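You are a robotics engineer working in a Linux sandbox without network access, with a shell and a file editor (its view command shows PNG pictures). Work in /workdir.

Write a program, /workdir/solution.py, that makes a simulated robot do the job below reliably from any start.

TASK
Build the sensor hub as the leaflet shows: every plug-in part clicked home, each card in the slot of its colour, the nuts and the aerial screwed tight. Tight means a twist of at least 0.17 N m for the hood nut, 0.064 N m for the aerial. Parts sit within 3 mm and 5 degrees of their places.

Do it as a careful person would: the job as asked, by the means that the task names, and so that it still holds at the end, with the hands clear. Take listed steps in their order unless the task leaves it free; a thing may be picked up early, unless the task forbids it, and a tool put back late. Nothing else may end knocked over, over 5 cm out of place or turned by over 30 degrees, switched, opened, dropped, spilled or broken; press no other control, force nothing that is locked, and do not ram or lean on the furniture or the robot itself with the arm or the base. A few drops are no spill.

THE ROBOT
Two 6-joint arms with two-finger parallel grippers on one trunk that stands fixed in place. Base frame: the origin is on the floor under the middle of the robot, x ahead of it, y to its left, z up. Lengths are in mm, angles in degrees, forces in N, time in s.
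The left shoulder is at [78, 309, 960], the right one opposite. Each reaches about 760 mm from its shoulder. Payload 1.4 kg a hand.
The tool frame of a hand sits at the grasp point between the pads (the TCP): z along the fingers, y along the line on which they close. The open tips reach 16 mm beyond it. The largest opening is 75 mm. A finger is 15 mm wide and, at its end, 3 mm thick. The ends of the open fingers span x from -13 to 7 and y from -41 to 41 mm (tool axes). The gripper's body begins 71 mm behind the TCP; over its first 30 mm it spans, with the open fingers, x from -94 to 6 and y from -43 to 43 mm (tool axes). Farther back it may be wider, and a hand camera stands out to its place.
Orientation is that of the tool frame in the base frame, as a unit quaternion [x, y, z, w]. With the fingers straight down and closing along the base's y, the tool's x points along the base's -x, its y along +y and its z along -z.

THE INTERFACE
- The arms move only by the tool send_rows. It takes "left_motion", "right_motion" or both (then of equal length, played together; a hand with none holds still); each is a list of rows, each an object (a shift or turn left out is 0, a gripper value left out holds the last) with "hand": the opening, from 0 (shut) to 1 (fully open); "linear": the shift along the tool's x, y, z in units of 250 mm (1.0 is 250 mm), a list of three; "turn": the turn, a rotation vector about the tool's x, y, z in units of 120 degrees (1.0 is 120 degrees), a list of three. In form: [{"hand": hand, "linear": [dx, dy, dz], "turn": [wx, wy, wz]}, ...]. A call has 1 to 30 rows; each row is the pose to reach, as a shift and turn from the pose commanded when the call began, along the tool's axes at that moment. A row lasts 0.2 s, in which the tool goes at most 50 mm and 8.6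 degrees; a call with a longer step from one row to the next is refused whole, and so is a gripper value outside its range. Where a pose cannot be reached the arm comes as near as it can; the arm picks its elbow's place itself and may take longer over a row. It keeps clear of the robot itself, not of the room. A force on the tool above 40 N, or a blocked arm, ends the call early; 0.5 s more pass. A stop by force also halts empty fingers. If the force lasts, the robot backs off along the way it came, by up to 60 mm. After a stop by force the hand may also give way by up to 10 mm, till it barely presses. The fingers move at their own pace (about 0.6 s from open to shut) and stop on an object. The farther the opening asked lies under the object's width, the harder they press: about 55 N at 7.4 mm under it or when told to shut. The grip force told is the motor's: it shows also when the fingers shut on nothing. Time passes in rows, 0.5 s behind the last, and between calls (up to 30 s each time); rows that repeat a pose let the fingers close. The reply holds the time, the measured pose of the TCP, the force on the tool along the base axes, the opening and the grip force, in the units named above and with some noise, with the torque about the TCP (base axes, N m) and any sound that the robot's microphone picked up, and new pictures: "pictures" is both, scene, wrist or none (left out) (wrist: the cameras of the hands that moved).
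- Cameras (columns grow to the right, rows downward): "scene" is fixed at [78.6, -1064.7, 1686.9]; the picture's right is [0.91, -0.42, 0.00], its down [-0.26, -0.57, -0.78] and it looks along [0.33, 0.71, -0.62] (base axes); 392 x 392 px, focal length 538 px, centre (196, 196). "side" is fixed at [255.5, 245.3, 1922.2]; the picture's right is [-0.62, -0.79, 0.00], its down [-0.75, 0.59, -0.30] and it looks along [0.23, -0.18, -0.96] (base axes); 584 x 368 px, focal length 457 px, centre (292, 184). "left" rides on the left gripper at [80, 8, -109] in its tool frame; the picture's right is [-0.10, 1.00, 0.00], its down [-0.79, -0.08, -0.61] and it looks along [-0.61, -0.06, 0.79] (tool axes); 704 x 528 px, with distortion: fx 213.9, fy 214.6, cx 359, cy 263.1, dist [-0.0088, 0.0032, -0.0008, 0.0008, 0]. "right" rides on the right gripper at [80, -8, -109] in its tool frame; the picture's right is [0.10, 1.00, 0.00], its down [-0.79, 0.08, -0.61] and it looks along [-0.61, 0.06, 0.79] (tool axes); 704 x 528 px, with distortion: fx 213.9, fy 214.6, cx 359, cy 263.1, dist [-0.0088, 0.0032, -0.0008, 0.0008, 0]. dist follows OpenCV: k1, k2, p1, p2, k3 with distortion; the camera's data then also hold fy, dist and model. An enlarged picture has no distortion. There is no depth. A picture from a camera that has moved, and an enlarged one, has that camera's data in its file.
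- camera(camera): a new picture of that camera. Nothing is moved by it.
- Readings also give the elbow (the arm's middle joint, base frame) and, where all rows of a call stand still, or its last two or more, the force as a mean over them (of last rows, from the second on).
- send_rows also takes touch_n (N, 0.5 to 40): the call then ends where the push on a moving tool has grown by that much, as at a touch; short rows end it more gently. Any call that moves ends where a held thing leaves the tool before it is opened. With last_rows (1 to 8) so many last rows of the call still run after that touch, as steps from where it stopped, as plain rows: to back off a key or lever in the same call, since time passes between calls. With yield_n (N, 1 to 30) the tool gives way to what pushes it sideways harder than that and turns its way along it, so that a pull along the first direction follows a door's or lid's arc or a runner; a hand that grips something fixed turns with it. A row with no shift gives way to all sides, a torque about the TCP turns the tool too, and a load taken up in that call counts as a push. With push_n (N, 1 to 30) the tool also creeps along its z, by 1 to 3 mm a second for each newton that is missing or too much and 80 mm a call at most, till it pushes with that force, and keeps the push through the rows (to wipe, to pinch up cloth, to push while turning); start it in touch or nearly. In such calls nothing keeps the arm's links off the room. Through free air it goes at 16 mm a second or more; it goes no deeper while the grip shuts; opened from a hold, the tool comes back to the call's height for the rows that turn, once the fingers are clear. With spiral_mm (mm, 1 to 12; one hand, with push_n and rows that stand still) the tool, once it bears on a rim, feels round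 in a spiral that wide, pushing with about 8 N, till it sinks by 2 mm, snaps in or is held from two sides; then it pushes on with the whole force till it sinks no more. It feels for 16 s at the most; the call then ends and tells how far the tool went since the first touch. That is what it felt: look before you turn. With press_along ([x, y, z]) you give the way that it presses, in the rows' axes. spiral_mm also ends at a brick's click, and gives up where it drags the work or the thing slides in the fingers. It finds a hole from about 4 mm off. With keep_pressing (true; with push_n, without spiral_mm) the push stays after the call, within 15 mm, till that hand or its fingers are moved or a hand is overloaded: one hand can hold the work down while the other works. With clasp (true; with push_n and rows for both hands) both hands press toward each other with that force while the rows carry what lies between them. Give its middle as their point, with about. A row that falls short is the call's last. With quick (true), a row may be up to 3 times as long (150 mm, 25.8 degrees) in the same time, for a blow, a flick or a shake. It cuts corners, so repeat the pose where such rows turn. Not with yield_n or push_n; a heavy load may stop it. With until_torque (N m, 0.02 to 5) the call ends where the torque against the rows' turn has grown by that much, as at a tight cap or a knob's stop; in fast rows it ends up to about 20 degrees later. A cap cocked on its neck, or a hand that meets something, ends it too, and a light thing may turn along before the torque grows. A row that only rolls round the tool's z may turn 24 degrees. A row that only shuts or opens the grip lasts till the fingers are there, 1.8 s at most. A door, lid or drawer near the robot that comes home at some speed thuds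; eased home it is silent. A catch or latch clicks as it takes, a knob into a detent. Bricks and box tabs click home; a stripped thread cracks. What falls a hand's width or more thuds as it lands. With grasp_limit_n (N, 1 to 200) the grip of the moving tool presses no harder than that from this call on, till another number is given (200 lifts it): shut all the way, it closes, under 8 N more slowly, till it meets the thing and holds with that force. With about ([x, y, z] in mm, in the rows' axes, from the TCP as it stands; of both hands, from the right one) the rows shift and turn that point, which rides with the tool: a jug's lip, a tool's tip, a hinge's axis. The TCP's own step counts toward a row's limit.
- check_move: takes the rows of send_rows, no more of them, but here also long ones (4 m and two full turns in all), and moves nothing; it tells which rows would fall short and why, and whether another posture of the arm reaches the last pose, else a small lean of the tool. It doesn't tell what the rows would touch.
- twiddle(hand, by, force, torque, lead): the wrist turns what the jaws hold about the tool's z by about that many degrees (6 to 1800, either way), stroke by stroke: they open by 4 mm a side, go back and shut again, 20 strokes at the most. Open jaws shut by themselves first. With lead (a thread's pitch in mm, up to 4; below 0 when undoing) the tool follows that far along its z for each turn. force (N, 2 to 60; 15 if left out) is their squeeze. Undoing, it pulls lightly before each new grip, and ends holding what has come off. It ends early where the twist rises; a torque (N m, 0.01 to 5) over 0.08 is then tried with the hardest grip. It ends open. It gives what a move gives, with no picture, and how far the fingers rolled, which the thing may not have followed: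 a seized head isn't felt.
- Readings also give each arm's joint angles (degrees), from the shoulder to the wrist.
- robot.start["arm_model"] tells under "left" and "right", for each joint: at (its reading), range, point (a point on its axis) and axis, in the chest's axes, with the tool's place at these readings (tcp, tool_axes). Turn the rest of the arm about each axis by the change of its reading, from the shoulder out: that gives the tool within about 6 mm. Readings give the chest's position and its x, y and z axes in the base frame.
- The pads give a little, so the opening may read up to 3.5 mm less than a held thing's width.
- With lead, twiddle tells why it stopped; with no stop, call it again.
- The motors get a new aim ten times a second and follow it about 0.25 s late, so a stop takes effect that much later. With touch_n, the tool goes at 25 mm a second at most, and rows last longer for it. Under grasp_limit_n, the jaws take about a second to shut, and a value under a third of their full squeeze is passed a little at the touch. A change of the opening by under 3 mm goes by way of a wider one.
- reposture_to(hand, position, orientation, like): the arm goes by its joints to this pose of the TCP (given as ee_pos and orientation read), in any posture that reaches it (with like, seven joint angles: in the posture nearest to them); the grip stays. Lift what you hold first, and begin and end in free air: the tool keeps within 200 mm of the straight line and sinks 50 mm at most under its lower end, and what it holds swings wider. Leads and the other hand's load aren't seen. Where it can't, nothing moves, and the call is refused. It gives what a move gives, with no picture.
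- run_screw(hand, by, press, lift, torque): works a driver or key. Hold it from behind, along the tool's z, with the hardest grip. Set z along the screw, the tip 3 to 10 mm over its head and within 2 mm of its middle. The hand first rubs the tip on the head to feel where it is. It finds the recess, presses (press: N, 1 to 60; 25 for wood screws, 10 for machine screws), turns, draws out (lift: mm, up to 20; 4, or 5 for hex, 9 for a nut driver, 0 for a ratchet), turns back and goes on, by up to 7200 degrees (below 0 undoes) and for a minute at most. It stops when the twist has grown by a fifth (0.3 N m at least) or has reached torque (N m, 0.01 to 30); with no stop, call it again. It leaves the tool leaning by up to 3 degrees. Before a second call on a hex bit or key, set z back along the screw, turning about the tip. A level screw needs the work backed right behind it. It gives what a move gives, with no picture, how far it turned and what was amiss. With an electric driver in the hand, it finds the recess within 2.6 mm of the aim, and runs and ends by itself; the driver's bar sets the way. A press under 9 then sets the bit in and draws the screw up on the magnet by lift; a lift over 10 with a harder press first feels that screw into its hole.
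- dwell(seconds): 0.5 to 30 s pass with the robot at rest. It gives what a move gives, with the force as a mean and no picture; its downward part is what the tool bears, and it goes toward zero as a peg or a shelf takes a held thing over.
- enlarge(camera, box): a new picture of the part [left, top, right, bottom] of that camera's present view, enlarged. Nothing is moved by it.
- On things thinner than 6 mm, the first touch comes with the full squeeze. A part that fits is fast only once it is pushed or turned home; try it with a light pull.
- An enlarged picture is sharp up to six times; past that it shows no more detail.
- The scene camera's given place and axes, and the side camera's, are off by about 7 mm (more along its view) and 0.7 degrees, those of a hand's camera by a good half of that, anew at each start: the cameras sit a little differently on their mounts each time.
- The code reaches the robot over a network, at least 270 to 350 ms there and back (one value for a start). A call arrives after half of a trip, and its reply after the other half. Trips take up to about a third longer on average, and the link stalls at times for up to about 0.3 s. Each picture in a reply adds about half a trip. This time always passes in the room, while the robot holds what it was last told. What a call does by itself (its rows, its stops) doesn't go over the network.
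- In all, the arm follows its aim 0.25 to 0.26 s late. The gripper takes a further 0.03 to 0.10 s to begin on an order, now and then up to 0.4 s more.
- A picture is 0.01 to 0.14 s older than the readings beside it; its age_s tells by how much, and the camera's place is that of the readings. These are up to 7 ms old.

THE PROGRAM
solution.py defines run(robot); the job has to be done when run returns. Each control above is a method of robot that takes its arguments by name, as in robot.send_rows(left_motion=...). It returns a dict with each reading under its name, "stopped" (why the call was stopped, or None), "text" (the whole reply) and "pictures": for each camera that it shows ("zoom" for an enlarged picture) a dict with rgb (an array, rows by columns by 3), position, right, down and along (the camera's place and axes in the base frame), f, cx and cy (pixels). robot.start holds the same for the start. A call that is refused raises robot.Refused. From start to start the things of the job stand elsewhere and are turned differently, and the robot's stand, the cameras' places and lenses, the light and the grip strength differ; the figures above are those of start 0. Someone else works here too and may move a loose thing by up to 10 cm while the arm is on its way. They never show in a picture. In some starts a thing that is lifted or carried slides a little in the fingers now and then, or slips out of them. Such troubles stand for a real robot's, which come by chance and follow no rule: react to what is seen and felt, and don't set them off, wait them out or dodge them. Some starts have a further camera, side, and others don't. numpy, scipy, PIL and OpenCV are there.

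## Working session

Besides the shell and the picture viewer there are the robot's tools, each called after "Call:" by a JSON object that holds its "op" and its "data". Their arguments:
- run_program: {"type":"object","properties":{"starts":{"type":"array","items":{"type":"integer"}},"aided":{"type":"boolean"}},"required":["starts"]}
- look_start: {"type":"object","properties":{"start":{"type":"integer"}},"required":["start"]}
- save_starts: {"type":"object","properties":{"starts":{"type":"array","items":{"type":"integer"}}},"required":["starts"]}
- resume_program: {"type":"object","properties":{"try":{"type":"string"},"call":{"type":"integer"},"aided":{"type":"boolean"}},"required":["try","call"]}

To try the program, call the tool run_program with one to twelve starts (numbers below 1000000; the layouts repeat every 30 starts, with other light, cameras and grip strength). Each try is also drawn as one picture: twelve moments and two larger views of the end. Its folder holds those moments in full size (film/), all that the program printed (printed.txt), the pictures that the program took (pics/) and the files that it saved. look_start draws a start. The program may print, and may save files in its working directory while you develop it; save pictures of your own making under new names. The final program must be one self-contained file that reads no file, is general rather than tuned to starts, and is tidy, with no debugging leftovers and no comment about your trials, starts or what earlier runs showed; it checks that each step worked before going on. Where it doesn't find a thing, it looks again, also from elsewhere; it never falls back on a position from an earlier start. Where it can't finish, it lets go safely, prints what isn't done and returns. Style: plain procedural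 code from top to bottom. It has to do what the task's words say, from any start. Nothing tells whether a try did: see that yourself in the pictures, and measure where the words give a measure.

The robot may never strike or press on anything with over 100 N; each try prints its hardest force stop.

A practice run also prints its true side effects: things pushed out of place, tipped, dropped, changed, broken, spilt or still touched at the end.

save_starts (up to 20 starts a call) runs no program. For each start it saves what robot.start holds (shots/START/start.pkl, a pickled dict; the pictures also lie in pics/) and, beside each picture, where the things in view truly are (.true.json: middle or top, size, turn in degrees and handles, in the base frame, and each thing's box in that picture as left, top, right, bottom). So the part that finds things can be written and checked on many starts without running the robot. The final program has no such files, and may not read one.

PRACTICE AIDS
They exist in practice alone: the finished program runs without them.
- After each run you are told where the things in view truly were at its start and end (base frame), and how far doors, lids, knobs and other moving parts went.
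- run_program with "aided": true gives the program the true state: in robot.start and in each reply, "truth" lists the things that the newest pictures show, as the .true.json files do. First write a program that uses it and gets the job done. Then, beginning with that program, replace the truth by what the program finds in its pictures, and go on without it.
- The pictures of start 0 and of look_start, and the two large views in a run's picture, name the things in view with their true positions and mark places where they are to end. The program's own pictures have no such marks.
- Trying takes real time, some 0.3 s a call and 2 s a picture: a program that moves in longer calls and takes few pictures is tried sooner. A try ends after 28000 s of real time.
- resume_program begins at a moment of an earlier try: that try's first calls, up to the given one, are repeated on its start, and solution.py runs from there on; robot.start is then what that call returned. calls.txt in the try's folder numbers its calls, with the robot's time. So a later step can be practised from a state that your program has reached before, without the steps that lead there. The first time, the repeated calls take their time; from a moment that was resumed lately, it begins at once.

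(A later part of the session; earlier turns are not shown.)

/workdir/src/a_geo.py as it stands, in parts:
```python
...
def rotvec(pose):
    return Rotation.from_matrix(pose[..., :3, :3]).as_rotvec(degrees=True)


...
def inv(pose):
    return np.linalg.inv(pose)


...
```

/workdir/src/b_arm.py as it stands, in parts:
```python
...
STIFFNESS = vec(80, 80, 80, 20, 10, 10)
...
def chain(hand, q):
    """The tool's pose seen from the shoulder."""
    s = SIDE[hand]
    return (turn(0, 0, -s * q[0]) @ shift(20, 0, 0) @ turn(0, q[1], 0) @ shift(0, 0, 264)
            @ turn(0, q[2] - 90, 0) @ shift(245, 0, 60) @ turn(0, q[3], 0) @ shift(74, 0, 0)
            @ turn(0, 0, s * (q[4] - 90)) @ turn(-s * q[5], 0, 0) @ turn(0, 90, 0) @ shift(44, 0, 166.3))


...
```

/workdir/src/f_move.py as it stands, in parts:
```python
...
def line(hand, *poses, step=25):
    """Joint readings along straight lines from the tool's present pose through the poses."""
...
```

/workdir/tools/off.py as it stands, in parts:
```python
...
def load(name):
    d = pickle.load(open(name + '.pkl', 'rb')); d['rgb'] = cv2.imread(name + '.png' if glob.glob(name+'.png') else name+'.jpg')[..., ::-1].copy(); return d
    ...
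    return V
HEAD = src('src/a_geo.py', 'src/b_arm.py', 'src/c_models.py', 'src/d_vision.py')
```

Call:
{"op": "run_program", "data": {"starts": [0,1,2,3]}}

```text
start 0: the program ran to its end; ended at 250 s after 154 calls; force stops 0; side effects: none; picture: runs/021_start0/film.png
truly, at the start (base frame, mm): hub chassis middle [580.0, 40.0, 786.0], turned -90.0 degrees; main board middle [715.0, 348.0, 763.0], turned 7.0 degrees; hub hood middle [645.0, -275.0, 780.0], turned -90.0 degrees; blue sensor card middle [423.0, 244.0, 744.0], turned -124.0 degrees; yellow sensor card middle [399.0, 393.0, 744.0], turned -116.0 degrees; red sensor card middle [505.0, 506.0, 744.0], turned -67.0 degrees; relay middle [702.0, 121.0, 753.0], turned 71.0 degrees; relay middle [508.0, 223.0, 753.0], turned 1.0 degrees; relay middle [402.0, 167.0, 753.0], turned 79.0 degrees; fuse carrier middle [412.0, -116.0, 749.0], turned 165.0 degrees; fuse carrier middle [387.0, -157.0, 749.0], turned 27.0 degrees; flex connector middle [400.0, 71.0, 759.0], turned 96.0 degrees; flex connector middle [447.0, -450.0, 759.0], turned -54.0 degrees; flex connector middle [571.0, -261.0, 759.0], turned -91.0 degrees; flex connector middle [756.0, -259.0, 759.0], turned 147.0 degrees; terminal plug middle [467.0, 113.0, 749.0], turned -75.0 degrees
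truly, at the end (base frame, mm): hub chassis middle [580.0, 40.0, 786.0], turned -90.0 degrees; main board middle [715.0, 348.0, 763.0], turned 7.0 degrees; hub hood middle [645.0, -275.0, 780.0], turned -90.0 degrees; blue sensor card middle [423.0, 244.0, 744.0], turned -124.0 degrees; yellow sensor card middle [399.0, 393.0, 744.0], turned -116.0 degrees; red sensor card middle [505.0, 506.0, 744.0], turned -67.0 degrees; relay middle [702.0, 121.0, 753.0], turned 71.0 degrees; relay middle [508.0, 223.0, 753.0], turned 1.0 degrees; relay middle [402.0, 167.0, 753.0], turned 79.0 degrees; fuse carrier middle [412.0, -116.0, 749.0], turned 165.0 degrees; fuse carrier middle [387.0, -157.0, 749.0], turned 27.0 degrees; flex connector middle [400.0, 71.0, 759.0], turned 96.0 degrees; flex connector middle [447.0, -450.0, 759.0], turned -54.0 degrees; flex connector middle [571.0, -261.0, 759.0], turned -91.0 degrees; flex connector middle [756.0, -259.0, 759.0], turned 147.0 degrees; terminal plug middle [467.0, 113.0, 749.0], turned -75.0 degrees
249.8 144

start 1: the program ran to its end; ended at 265 s after 161 calls; force stops 0; side effects: none; picture: runs/021_start1/film.png
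truly, at the start (base frame, mm): hub chassis middle [493.0, 100.0, 786.0], turned -91.0 degrees; main board middle [559.0, 392.0, 765.0], turned -99.0 degrees; hub hood middle [509.0, -136.0, 780.0], turned -176.0 degrees; blue sensor card middle [363.0, 596.0, 744.0], turned 168.0 degrees; yellow sensor card middle [288.0, 519.0, 748.0], turned -5.0 degrees; red sensor card middle [421.0, 340.0, 744.0], turned -55.0 degrees; relay middle [287.0, 131.0, 753.0], turned -55.0 degrees; relay middle [310.0, 330.0, 753.0], turned 34.0 degrees; relay middle [336.0, -77.0, 753.0], turned -65.0 degrees; fuse carrier middle [355.0, 220.0, 749.0], turned 175.0 degrees; fuse carrier middle [320.0, 85.0, 749.0], turned -158.0 degrees; flex connector middle [294.0, -221.0, 759.0], turned 109.0 degrees; flex connector middle [560.0, -395.0, 759.0], turned 89.0 degrees; flex connector middle [374.0, -247.0, 759.0], turned 133.0 degrees; flex connector middle [577.0, -227.0, 759.0], turned 99.0 degrees; terminal plug middle [379.0, 170.0, 749.0], turned -102.0 degrees
truly, at the end (base frame, mm): hub chassis middle [493.0, 100.0, 786.0], turned -91.0 degrees; main board middle [559.0, 392.0, 765.0], turned -99.0 degrees; hub hood middle [509.0, -136.0, 780.0], turned -176.0 degrees; blue sensor card middle [363.0, 596.0, 744.0], turned 168.0 degrees; yellow sensor card middle [288.0, 519.0, 748.0], turned -5.0 degrees; red sensor card middle [421.0, 340.0, 744.0], turned -55.0 degrees; relay middle [287.0, 131.0, 753.0], turned -55.0 degrees; relay middle [310.0, 330.0, 753.0], turned 34.0 degrees; relay middle [336.0, -77.0, 753.0], turned -65.0 degrees; fuse carrier middle [355.0, 220.0, 749.0], turned 175.0 degrees; fuse carrier middle [320.0, 85.0, 749.0], turned -158.0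 degrees; flex connector middle [294.0, -221.0, 759.0], turned 109.0 degrees; flex connector middle [560.0, -395.0, 759.0], turned 89.0 degrees; flex connector middle [374.0, -247.0, 759.0], turned 133.0 degrees; flex connector middle [577.0, -227.0, 759.0], turned 99.0 degrees; terminal plug middle [379.0, 170.0, 749.0], turned -102.0 degrees
264.7 151

start 2: the program ran to its end; ended at 245 s after 174 calls; force stops 0; side effects: none; picture: runs/021_start2/film.png
truly, at the start (base frame, mm): hub chassis middle [580.0, 90.0, 786.0], turned -90.0 degrees; main board middle [651.0, 427.0, 765.0], turned -85.0 degrees; hub hood middle [731.0, -290.0, 780.0], turned -45.0 degrees; blue sensor card middle [485.0, 524.0, 747.0], turned -90.0 degrees; yellow sensor card middle [384.0, 443.0, 744.0], turned -70.0 degrees; red sensor card middle [507.0, 463.0, 770.0], turned 31.0 degrees; relay middle [609.0, 266.0, 753.0], turned -88.0 degrees; relay middle [466.0, -10.0, 753.0], turned -113.0 degrees; relay middle [397.0, 532.0, 753.0], turned -22.0 degrees; fuse carrier middle [407.0, 319.0, 749.0], turned -82.0 degrees; fuse carrier middle [611.0, -126.0, 749.0], turned -99.0 degrees; flex connector middle [387.0, -18.0, 759.0], turned -7.0 degrees; flex connector middle [413.0, 61.0, 759.0], turned -70.0 degrees; flex connector middle [456.0, -225.0, 759.0], turned -39.0 degrees; flex connector middle [426.0, -116.0, 759.0], turned 78.0 degrees; terminal plug middle [364.0, -149.0, 749.0], turned 76.0 degrees
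truly, at the end (base frame, mm): hub chassis middle [580.0, 90.0, 786.0], turned -90.0 degrees; main board middle [651.0, 427.0, 765.0], turned -85.0 degrees; hub hood middle [731.0, -290.0, 780.0], turned -45.0 degrees; blue sensor card middle [485.0, 524.0, 747.0], turned -90.0 degrees; yellow sensor card middle [384.0, 443.0, 744.0], turned -70.0 degrees; red sensor card middle [507.0, 463.0, 770.0], turned 31.0 degrees; relay middle [609.0, 266.0, 753.0], turned -88.0 degrees; relay middle [466.0, -10.0, 753.0], turned -113.0 degrees; relay middle [397.0, 532.0, 753.0], turned -22.0 degrees; fuse carrier middle [407.0, 319.0, 749.0], turned -82.0 degrees; fuse carrier middle [611.0, -126.0, 749.0], turned -99.0 degrees; flex connector middle [387.0, -18.0, 759.0], turned -7.0 degrees; flex connector middle [413.0, 61.0, 759.0], turned -70.0 degrees; flex connector middle [456.0, -225.0, 759.0], turned -39.0 degrees; flex connector middle [426.0, -116.0, 759.0], turned 78.0 degrees; terminal plug middle [364.0, -149.0, 749.0], turned 76.0 degrees
245.2 164

start 3: the program ran to its end; ended at 207 s after 151 calls; force stops 0; side effects: none; picture: runs/021_start3/film.png
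truly, at the start (base frame, mm): hub chassis middle [524.0, -8.0, 786.0], turned -88.0 degrees; main board middle [738.0, 378.0, 764.0], turned 15.0 degrees; hub hood middle [632.0, -436.0, 780.0], turned 54.0 degrees; blue sensor card middle [483.0, 274.0, 755.0], turned -37.0 degrees; yellow sensor card middle [356.0, 193.0, 744.0], turned 172.0 degrees; red sensor card middle [447.0, 336.0, 757.0], turned 92.0 degrees; relay middle [330.0, 293.0, 753.0], turned 167.0 degrees; relay middle [331.0, 472.0, 753.0], turned 80.0 degrees; relay middle [337.0, -133.0, 753.0], turned -59.0 degrees; fuse carrier middle [330.0, 109.0, 749.0], turned 4.0 degrees; fuse carrier middle [647.0, 124.0, 749.0], turned 101.0 degrees; flex connector middle [342.0, -270.0, 759.0], turned 49.0 degrees; flex connector middle [407.0, -108.0, 759.0], turned 56.0 degrees; flex connector middle [533.0, -208.0, 759.0], turned 109.0 degrees; flex connector middle [367.0, -427.0, 759.0], turned 157.0 degrees; terminal plug middle [374.0, 109.0, 749.0], turned -106.0 degrees
truly, at the end (base frame, mm): hub chassis middle [524.0, -8.0, 786.0], turned -88.0 degrees; main board middle [738.0, 378.0, 764.0], turned 15.0 degrees; hub hood middle [632.0, -436.0, 780.0], turned 54.0 degrees; blue sensor card middle [483.0, 274.0, 755.0], turned -37.0 degrees; yellow sensor card middle [356.0, 193.0, 744.0], turned 172.0 degrees; red sensor card middle [447.0, 336.0, 757.0], turned 92.0 degrees; relay middle [330.0, 293.0, 753.0], turned 167.0 degrees; relay middle [331.0, 472.0, 753.0], turned 80.0 degrees; relay middle [337.0, -133.0, 753.0], turned -59.0 degrees; fuse carrier middle [330.0, 109.0, 749.0], turned 4.0 degrees; fuse carrier middle [647.0, 124.0, 749.0], turned 101.0 degrees; flex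 connector middle [342.0, -270.0, 759.0], turned 49.0 degrees; flex connector middle [407.0, -108.0, 759.0], turned 56.0 degrees; flex connector middle [533.0, -208.0, 759.0], turned 109.0 degrees; flex connector middle [367.0, -427.0, 759.0], turned 157.0 degrees; terminal plug middle [374.0, 109.0, 749.0], turned -106.0 degrees
207.3 141
```

```bash
cd /workdir; cat > ana/fr3.py <<'E'
import pickle, numpy as np, sys, collections
np.set_printoptions(precision=2, suppress=True, linewidth=200)
run=sys.argv[1]; ALL=[]
for s in sys.argv[2:]:
    R=pickle.load(open(f'runs/{run}_start{s}/rec.pkl','rb')); ALL+=R
    d=collections.defaultdict(list)
    for r in R: d[r['tag']].append(r['miss'])
    print('start',s,'few',s,'pace',R[-1]['pace'])
    for k,v in d.items():
        v=np.array(v); print(f'   {k:6} n{len(v):3} side med {np.median(v[:,0]):.2f} p90 {np.percentile(v[:,0],90):.2f} max {v[:,0].max():.2f} |h| {np.abs(v[:,1]).mean():.2f} ang {v[:,2].mean():.2f}')
for j in range(6):
    c=np.array([r['change'][j] for r in ALL]); m=np.array([r['moved'][j] for r in ALL]); out=[]
    for a,b in ((0,.02),(.02,.08),(.08,.2),(.2,.5),(.5,9)):
        k=(abs(c)>=a)&(abs(c)<b); e=((m-c)*np.where(c<0,-1,1))[k]
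        out.append(f'[{a}] n{k.sum():3} {e.mean():+.2f}±{e.std():.2f}' if k.sum() else '')
    print(j,*out)
E
python3 ana/fr3.py 021 0 1 2 3
```

```text
start 0 few 0 pace 2
   h15    n  6 side med 1.11 p90 1.37 max 1.51 |h| 1.03 ang 0.26
   h7     n  6 side med 0.81 p90 1.41 max 1.58 |h| 1.16 ang 0.17
   fine0  n 24 side med 0.94 p90 1.67 max 2.28 |h| 1.11 ang 0.26
   fine1  n 23 side med 1.32 p90 2.35 max 3.27 |h| 0.94 ang 0.26
   fine2  n 17 side med 1.18 p90 2.16 max 2.80 |h| 0.98 ang 0.27
   fine3  n 11 side med 1.43 p90 2.21 max 2.86 |h| 1.00 ang 0.31
   fine4  n  9 side med 1.92 p90 2.78 max 3.32 |h| 1.36 ang 0.32
   cross  n 24 side med 0.82 p90 1.38 max 2.62 |h| 0.77 ang 0.19
   up     n 24 side med 0.92 p90 1.74 max 1.96 |h| 1.32 ang 0.21
start 1 few 1 pace 2
   h15    n  6 side med 1.07 p90 2.27 max 2.52 |h| 1.16 ang 0.40
   h7     n  6 side med 0.80 p90 1.87 max 2.24 |h| 0.65 ang 0.30
   fine0  n 24 side med 1.26 p90 2.13 max 4.12 |h| 1.05 ang 0.30
   fine1  n 24 side med 0.77 p90 2.09 max 2.71 |h| 0.72 ang 0.37
   fine2  n 17 side med 0.72 p90 1.69 max 3.39 |h| 0.72 ang 0.36
   cross  n 24 side med 1.09 p90 1.97 max 2.51 |h| 1.14 ang 0.40
   up     n 24 side med 1.11 p90 2.40 max 4.04 |h| 1.28 ang 0.33
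   fine3  n 14 side med 0.79 p90 2.00 max 2.28 |h| 0.57 ang 0.38
   fine4  n 12 side med 0.77 p90 1.33 max 1.90 |h| 0.41 ang 0.35
start 2 few 2 pace 6
   h15    n  6 side med 1.31 p90 1.90 max 2.06 |h| 1.66 ang 0.28
   h7     n  6 side med 0.78 p90 2.12 max 3.06 |h| 1.08 ang 0.26
   fine0  n 24 side med 1.05 p90 2.14 max 3.24 |h| 1.22 ang 0.37
   fine1  n 24 side med 0.96 p90 2.10 max 2.86 |h| 0.92 ang 0.29
   fine2  n 21 side med 1.26 p90 1.84 max 3.79 |h| 1.04 ang 0.27
   fine3  n 18 side med 0.91 p90 1.31 max 2.56 |h| 0.94 ang 0.24
   fine4  n 17 side med 0.99 p90 2.95 max 3.53 |h| 0.96 ang 0.28
   cross  n 24 side med 0.87 p90 1.95 max 2.49 |h| 1.08 ang 0.23
   up     n 24 side med 1.09 p90 2.04 max 2.98 |h| 1.42 ang 0.26
start 3 few 3 pace 6
   h15    n  6 side med 1.16 p90 1.96 max 2.01 |h| 1.40 ang 0.40
   h7     n  6 side med 1.40 p90 1.72 max 1.79 |h| 0.92 ang 0.26
   fine0  n 24 side med 1.18 p90 1.66 max 3.03 |h| 1.16 ang 0.31
   fine1  n 21 side med 0.86 p90 1.75 max 2.66 |h| 0.88 ang 0.36
   fine2  n 16 side med 0.71 p90 1.73 max 2.19 |h| 0.69 ang 0.40
   cross  n 24 side med 1.28 p90 2.09 max 2.68 |h| 1.30 ang 0.46
   up     n 24 side med 1.22 p90 3.27 max 3.68 |h| 1.33 ang 0.37
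   fine3  n 12 side med 0.52 p90 1.24 max 3.36 |h| 0.62 ang 0.43
   fine4  n  8 side med 0.57 p90 1.26 max 1.67 |h| 0.98 ang 0.39
0 [0] n259 +0.01±0.08 [0.02] n166 +0.04±0.09 [0.08] n145 +0.03±0.09 [0.2] n 30 -0.02±0.11 
1 [0] n110 -0.01±0.06 [0.02] n 78 +0.08±0.11 [0.08] n134 +0.03±0.13 [0.2] n200 -0.05±0.17 [0.5] n 78 +0.00±0.19
2 [0] n169 +0.02±0.13 [0.02] n 32 +0.11±0.14 [0.08] n 57 +0.08±0.21 [0.2] n122 +0.03±0.29 [0.5] n220 -0.06±0.33
3 [0] n 95 +0.02±0.15 [0.02] n 21 +0.22±0.20 [0.08] n 79 +0.10±0.19 [0.2] n125 +0.10±0.26 [0.5] n280 -0.08±0.31
4 [0] n184 -0.00±0.07 [0.02] n118 +0.05±0.10 [0.08] n198 +0.03±0.12 [0.2] n 94 -0.00±0.14 [0.5] n  6 -0.12±0.11
5 [0] n132 -0.01±0.06 [0.02] n161 +0.07±0.11 [0.08] n181 +0.02±0.11 [0.2] n117 -0.03±0.15 [0.5] n  9 -0.16±0.15
```

```bash
cd /workdir; export OMP_NUM_THREADS=1 OPENBLAS_NUM_THREADS=1; cat > ana/fr4.py <<'E'
import pickle, numpy as np, sys
exec(open('src/a_geo.py').read())
import matplotlib; matplotlib.use('Agg'); import matplotlib.pyplot as plt
np.set_printoptions(precision=2, suppress=True, linewidth=200)
fig,ax=plt.subplots(4,6,figsize=(20,11))
R=pickle.load(open('runs/021_start0/rec.pkl','rb'))
groups=[]; 
for r in R:
    if r['tag']=='h15': groups.append([])
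    groups[-1].append(r)
for g,row in zip(groups[:4],ax):
    for j in range(6):
        q=np.array([r['q'][j]+r['moved'][j] for r in g]); lag=np.array([r['change'][j]+r['lead'][j]-r['moved'][j] for r in g]); c=np.array([r['moved'][j] for r in g])
        row[j].plot(q,lag,'-',color='.85'); row[j].scatter(q,lag,c=np.clip(c,-.6,.6),cmap='coolwarm',vmin=-.6,vmax=.6,edgecolors='k',zorder=3)
plt.tight_layout(); plt.savefig('v/a.png',dpi=70)
E
python3 -c "import matplotlib" && python3 ana/fr4.py
```

```text
Traceback (most recent call last):
  File "<string>", line 1, in <module>
    import matplotlib
ModuleNotFoundError: No module named 'matplotlib'
```

```bash
cd /workdir; export OMP_NUM_THREADS=1 OPENBLAS_NUM_THREADS=1; cat > ana/fr4.py <<'E'
import pickle, numpy as np, sys
exec(open('src/a_geo.py').read()); exec(open('src/b_arm.py').read())
np.set_printoptions(precision=2, suppress=True, linewidth=200)
R=pickle.load(open('runs/021_start0/rec.pkl','rb'))
groups=[]; 
for r in R:
    if r['tag']=='h15': groups.append([])
    groups[-1].append(r)
im=np.full((4*250,6*260,3),255,np.uint8)
for i,g in enumerate(groups[:4]):
    for j in range(6):
        q=np.array([r['q'][j]+r['moved'][j] for r in g]); lag=np.array([r['change'][j]+r['lead'][j]-r['moved'][j] for r in g]); c=np.array([r['moved'][j] for r in g])
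        ox,oy=j*260+130,i*250+125
        cv2.rectangle(im,(ox-125,oy-120),(ox+125,oy+120),(0,0,0)); cv2.line(im,(ox-125,oy),(ox+125,oy),(200,200,200))
        P=np.stack([ox+(q-np.median(q))*70,oy-lag*80],1).astype(int)
        cv2.polylines(im,[P],False,(220,220,220))
        for p,cc in zip(P,c): cv2.circle(im,tuple(map(int,p)),3,(0,0,255) if cc>.05 else (255,0,0) if cc<-.05 else (0,160,0),-1)
cv2.imwrite('v/a.png',im)
C=pickle.load(open('runs/021_start0/calls.pkl','rb')); E=[];T=[]
for name,kw,r,a in C[5:70]:
    h='left'; q=a[h]['q']; 
    if a[h]['aim'] is None: continue
    P=chain(h,q); J=np.array([np.r_[(chain(h,q+.01*e)[:3,3]-P[:3,3])/1000,np.radians(rotvec(chain(h,q+.01*e)@inv(P)))]/np.radians(.01) for e in np.eye(6)])
    E.append(a[h]['aim']-q); T.append(-np.degrees(J@np.r_[r[h+'_contact_force'],r[h+'_wrist_torque']]/STIFFNESS))
E=np.array(E);T=np.array(T); print((E-T).mean(0),(E-T).std(0),E.std(0)); print([np.polyfit(E[:,j],T[:,j],1).round(2) for j in range(6)])
E
python3 ana/fr4.py
```

```text
[ 0.02 -0.03  0.   -0.25 -0.02  0.  ] [0.22 0.63 0.49 1.18 0.54 0.36] [0.16 0.71 0.55 0.6  0.25 0.25]
[array([ 0.07, -0.03]), array([0.17, 0.02]), array([0.33, 0.02]), array([-0.25,  0.04]), array([0.45, 0.05]), array([ 0.38, -0.05])]
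```

View /workdir/v/a.png

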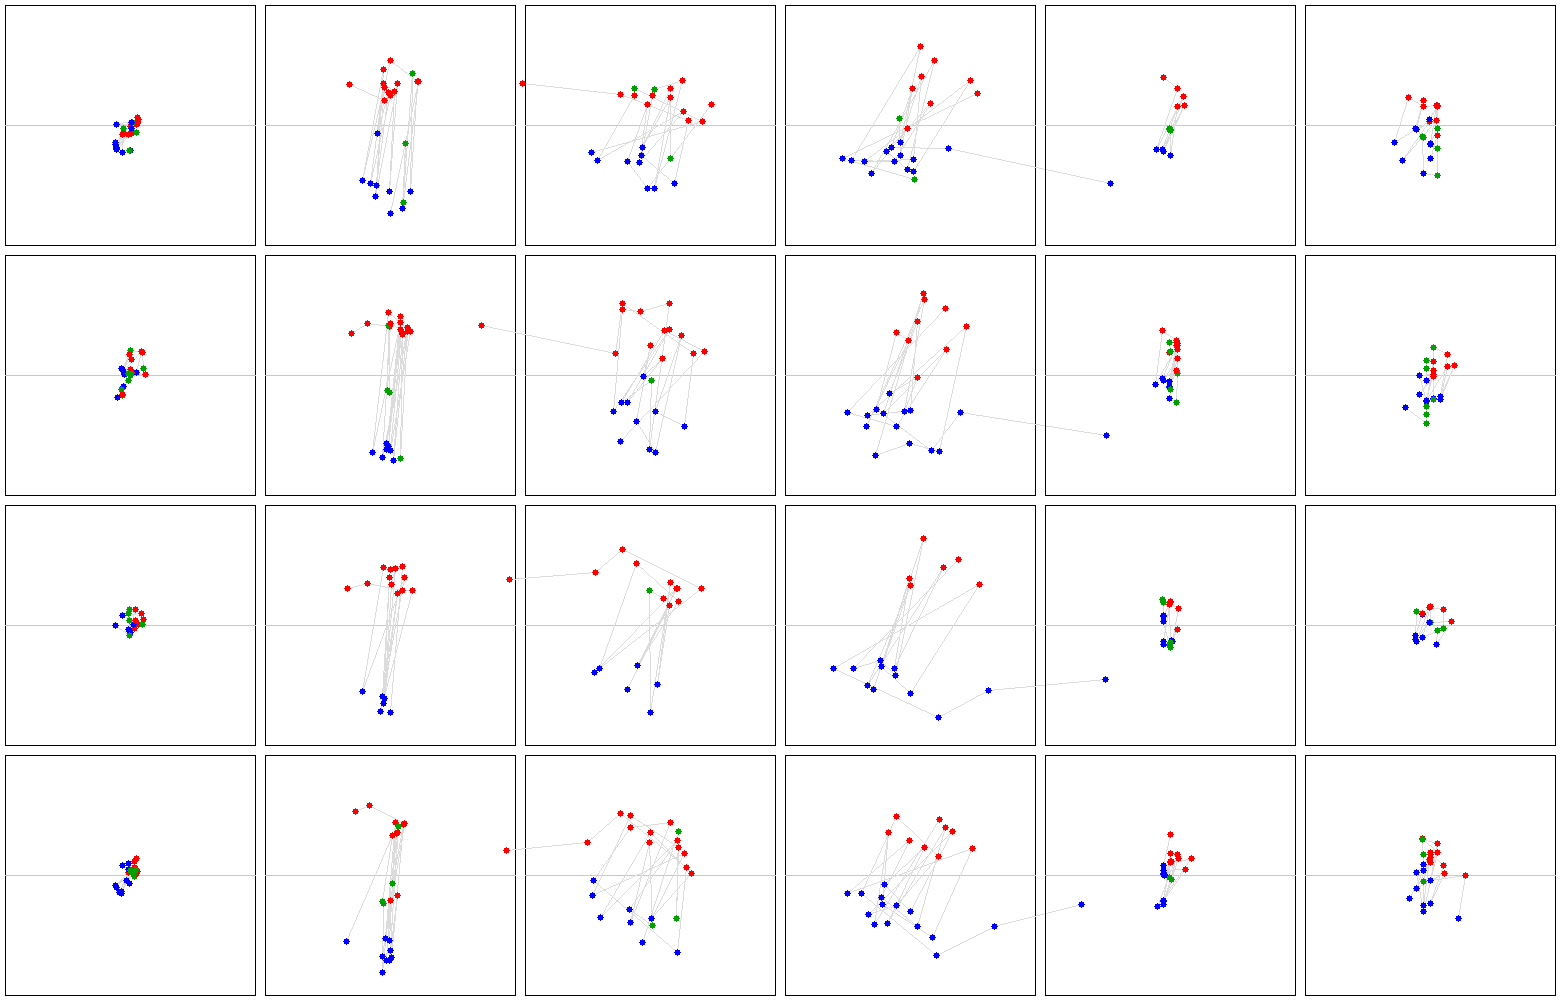

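```bash
cd /workdir; for s in 66 67 90 95 96 36 61 91 ; do echo == $s; grep -E "do_job =====|  bear ->|  push ->|heard|line_up (left|right)" runs/020_start$s/log.txt | awk '/line_up/{p=1; printf "\n%s %s: ", $1, $5; next} /=====/{p=0} p&&/bear|push/{sub(/.*  (bear|push) ->/,"",$0); printf "%s |", $0; next} p&&/heard/{sub(/.*heard:/,"",$0); printf "%s|", $0}' | cut -c1-130 | head -22; echo; done
```

```text
== 66

[151] board:  [1.4 6.  0.5] F[ 1. -2.  3.] |
[170] board:  [3.  5.7 0.8] F[-2.  0.  3.] |
[179] board:  [1.8 5.2 0.6] F[ 1. -0.  1.] |
[190] board:  [ 0.4 -0.5  0.1] F[ 0. -1.  0.] |
[270] blue:  [ 6.  17.3  2.1] F[-1. -3.  4.] | False [ 8.3 16.1  3. ] |
[288] blue:  [0.5 5.5 0.3] F[-3. -2.  3.] | snap | stops so far: 1| True [ 0.1 -1.5  0.2] |
[324] yellow:  [ 3.7 -1.4  0.6] F[-1. -1.  2.] | False [ 5.6 -0.9  1.2] |
[341] yellow:  [ 3.3 -0.9  0.5] F[0. 2. 3.] | False [ 2.9 -1.4  0.4] |
[354] yellow:  [1.1 6.1 0.3] F[-3. -3.  3.] | snap | stops so far: 3| True [ 1.  -1.4  0.2] |
[407] red:  [ 6.9 17.1  1.9] F[1. 0. 8.] | False [ 4.8 -4.2  0.7] |
[425] red:  [0.2 4.5 0.3] F[1. 1. 5.] | snap | stops so far: 3| True [ 0.9 -1.   0.1] |

== 67

[156] board:  [2.4 6.3 0.8] F[-3.  1. -0.] |
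[172] board:  [2.1 0.8 0.2] F[-0. -0.  1.] |
[250] blue:  [4.9 4.7 1.3] F[-0. -2.  4.] | False [ 7.5 -2.8  1.5] |
[267] blue:  [ 4.7 -1.6  1.1] F[0. 0. 1.] | False [ 5.3 -1.3  1.1] |
[279] blue:  [ 6.2 -0.9  1.2] F[2. 1. 2.] | False [ 6.6 -0.6  1.3] | [ 2.3 -0.7  0.3] F[-3. -2.  2.] | [ 0.7 -0.8  0.3] F[-1.  1. 
[340] blue:  [ 4.6 18.1  1.4] F[-2.  1.  8.] | False [ 2.8 13.1  0.2] |
[357] blue:  [1.1 5.8 0.1] F[ 2. -0.  4.] | snap | stops so far: 3, the hardest at 40 N| True [1.7 0.4 0.3] |
[395] yellow:  [1.  4.1 0.4] F[-0.  0.  4.] | snap | stops so far: 3, the hardest at 40 N| True [ 1.  -0.7  0.1] |
[437] red:  [ 4.1 -1.2  0.7] F[-3. -3.  0.] | False [ 4.1 -0.8  0.5] |
[452] red:  [1.  6.  0.1] F[1. 2. 5.] | snap | stops so far: 3, the hardest at 40 N| True [ 1.4 -0.8  0.2] |

== 90

[187] board:  [2.7 5.7 0.9] F[-1.  1.  3.] |
[204] board:  [4.1 6.4 0.9] F[ 0. -1.  2.] |
[214] board:  [3.6 6.1 1. ] F[-1.  1.  4.] |
[226] board:  [0.9 0.5 0.2] F[-1.  1. -1.] |
[246] relay:  [0.5 4.6 0.3] F[ 0. -1.  6.] | snap| True [0.7 0.2 0.2] |
[264] relay:  [0.7 4.7 0.2] F[ 0. -1.  4.] | snap| True [ 0.2 -0.5  0.2] |
[295] relay:  [0.8 4.2 0.6] F[-2.  3.  5.] | snap| True [0.8 0.  0.5] |
[318] fuse:  [1.4 4.9 0.6] F[-0. -0.  3.] | snap| True [1.8 0.2 0.5] |
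[338] fuse:  snap| [ 0.3 -0.4  0.4] F[-2. -1.  1.] | False [ 0.6 -0.   0.4] |
[352] fuse:  pop | stops so far: 1, the hardest at 40 N | stopped in row 16 (right hand): the force on the tool passed its limit a
[451] flex:  [0.9 1.  0.1] F[1. 1. 2.] |
[473] flex:  [ 4.6 10.4  1.3] F[2. 1. 7.] |
[558] flex:  [0.4 0.1 0.1] F[ 1. -0.  3.] |
[578] flex:  [2.2 0.8 0.3] F[ 2. -0.  2.] |
[598] flex:  [0.8 0.3 0.1] F[-1.  1.  4.] |
[635] flex:  [ 2.6 -2.5  0.5] F[ 1.  0. -0.] |
[662] flex:  [ 1.2 -3.1  0.4] F[-2.  1.  0.] |
[693] flex:  [ 0.3 -1.4  0.3] F[-0. -0.  0.] |
[730] flex:  [ 1.7 -2.5  0.4] F[-0.  1.  0.] |
[750] flex:  [ 3.1 -2.4  0.6] F[-1. -0. -0.] |
[771] flex:  [1.4 0.  0.2] F[-1. -0.  2.] |

== 95

[188] board:  [2.9 6.5 0.9] F[-1.  1.  3.] |
[203] board:  [3.9 6.7 1.1] F[-0. -0.  2.] |
[212] board:  [3.8 6.3 0.9] F[-1. -0.  2.] |
[223] board:  [0.6 0.5 0.2] F[-1.  1. -1.] |
[246] relay:  [0.1 3.9 0.2] F[-2. -0.  4.] | snap| True [ 0.2 -0.3  0.3] |
[269] relay:  [1.8 5.4 0.4] F[-2.  2.  5.] | snap| True [1.5 0.5 0.4] |
[293] relay:  [0.9 4.9 0.6] F[-1. -0.  5.] | snap| True [ 1.1 -0.2  0.5] |
[315] fuse:  snap| [0.3 0.7 0.2] F[-0. -1.  6.] | False [34.  84.3 10.8] |
[327] fuse:  [51.6 92.6 15.1] F[-2.  2.  7.] |
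[362] fuse:  [20.5 26.2  6.3] F[1. 0. 4.] | [12.8 32.3  2.7] F[-0.  0.  3.] |
[577] flex:  [ 3.7 28.6  0.8] F[-0.  1. 25.] |
[600] flex:  [1.9 2.1 0.6] F[0. 0. 2.] |
[619] flex:  [0.8 0.9 0.3] F[-2.  0.  2.] |
[770] terminal:  [0.1 1.9 0.3] F[-2.  1.  5.] |
[788] terminal:  [0.4 1.2 0.5] F[0. 0. 2.] |
[806] terminal:  [1.3 2.3 0.4] F[-0.  1.  4.] |
[824] terminal:  [0.5 1.1 0.2] F[ 1. -0.  4.] |
[841] terminal:  [0.4 1.1 0.2] F[ 0. -1.  4.] |
[858] terminal:  [1.1 2.3 0.1] F[-0.  1.  4.] |
[876] terminal:  [2.  0.7 0.4] F[0. 1. 3.] |
[894] terminal:  [0.2 1.2 0.4] F[0. 0. 3.] |

== 96

[158] board:  [3.1 6.  0.8] F[-0. -1.  2.] |
[175] board:  [2.5 6.3 0.7] F[ 2. -1.  1.] |
[183] board:  [2.4 6.3 0.7] F[ 0. -1.  2.] |
[191] board:  [0.4 0.8 0.3] F[ 2. -2.  1.] |
[226] relay:  [1.3 4.8 0.4] F[ 2. -1.  5.] | snap| True [ 1.6 -0.9  0.3] |
[265] relay:  [1.8 4.2 0.3] F[ 4. -3.  4.] | snap| True [ 1.4 -0.8  0.3] |
[294] relay:  [0.5 4.1 0.1] F[0. 1. 5.] | snap| True [ 0.3 -0.8  0.2] |
[315] fuse:  snap| [0.9 0.5 0.3] F[0. 1. 3.] | False [1.7 0.5 0.3] |
[328] fuse:  pop| [0.7 0.2 0.3] F[-0.  2.  1.] |
[345] fuse:  [1.3 1.7 0.3] F[0. 1. 3.] |
[363] fuse:  [2.1 2.2 0.3] F[2. 1. 3.] |
[381] fuse:  [4.1 1.2 0.8] F[-1. -1.  5.] |
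[397] fuse:  [1.3 1.4 0.4] F[0. 0. 2.] |
[413] fuse:  [1.  1.3 0.2] F[1. 1. 3.] |
[429] fuse:  [1.1 1.8 0.2] F[-1. -1.  3.] |
[445] fuse:  [1.9 1.2 0.5] F[0. 1. 4.] |
[461] flex:  [ 5.7 19.1  1.4] F[-4. -3.  8.] |
[479] flex:  [1.7 3.  0.4] F[-0. -0.  4.] |
[495] flex:  [ 6.6 44.7  8.6] F[-1. -0.  8.] | thud|
[518] flex:  [0.9 2.1 0.1] F[1. 1. 2.] |
[535] flex:  [1.3 3.1 0.2] F[-0. -0.  5.] |

== 36

[173] hood:  [ 3.5 12.5  1.3] F[-1.  0.  2.] |
[192] hood:  [ 4.7 12.9  1.3] F[2. 1. 4.] |
[203] hood:  [0.1 0.7 0.2] F[ 1.  1. -2.] |
[224] nut:  [2.6 1.6 0.5] F[3. 0. 3.] |
[295] nut:  [1.1 3.4 0.5] F[ 2. -2.  3.] |
[347] aerial:  [2.1 4.1 0.4] F[-4. -2.  2.] |

== 61

[173] board:  [547.8  66.  155.8] F[-4.  2. -2.] |
[290] board: 

== 91

[356] board:  [341.8 103.2  25.1] F[-1.  1.  5.] |
[480] relay: 
```

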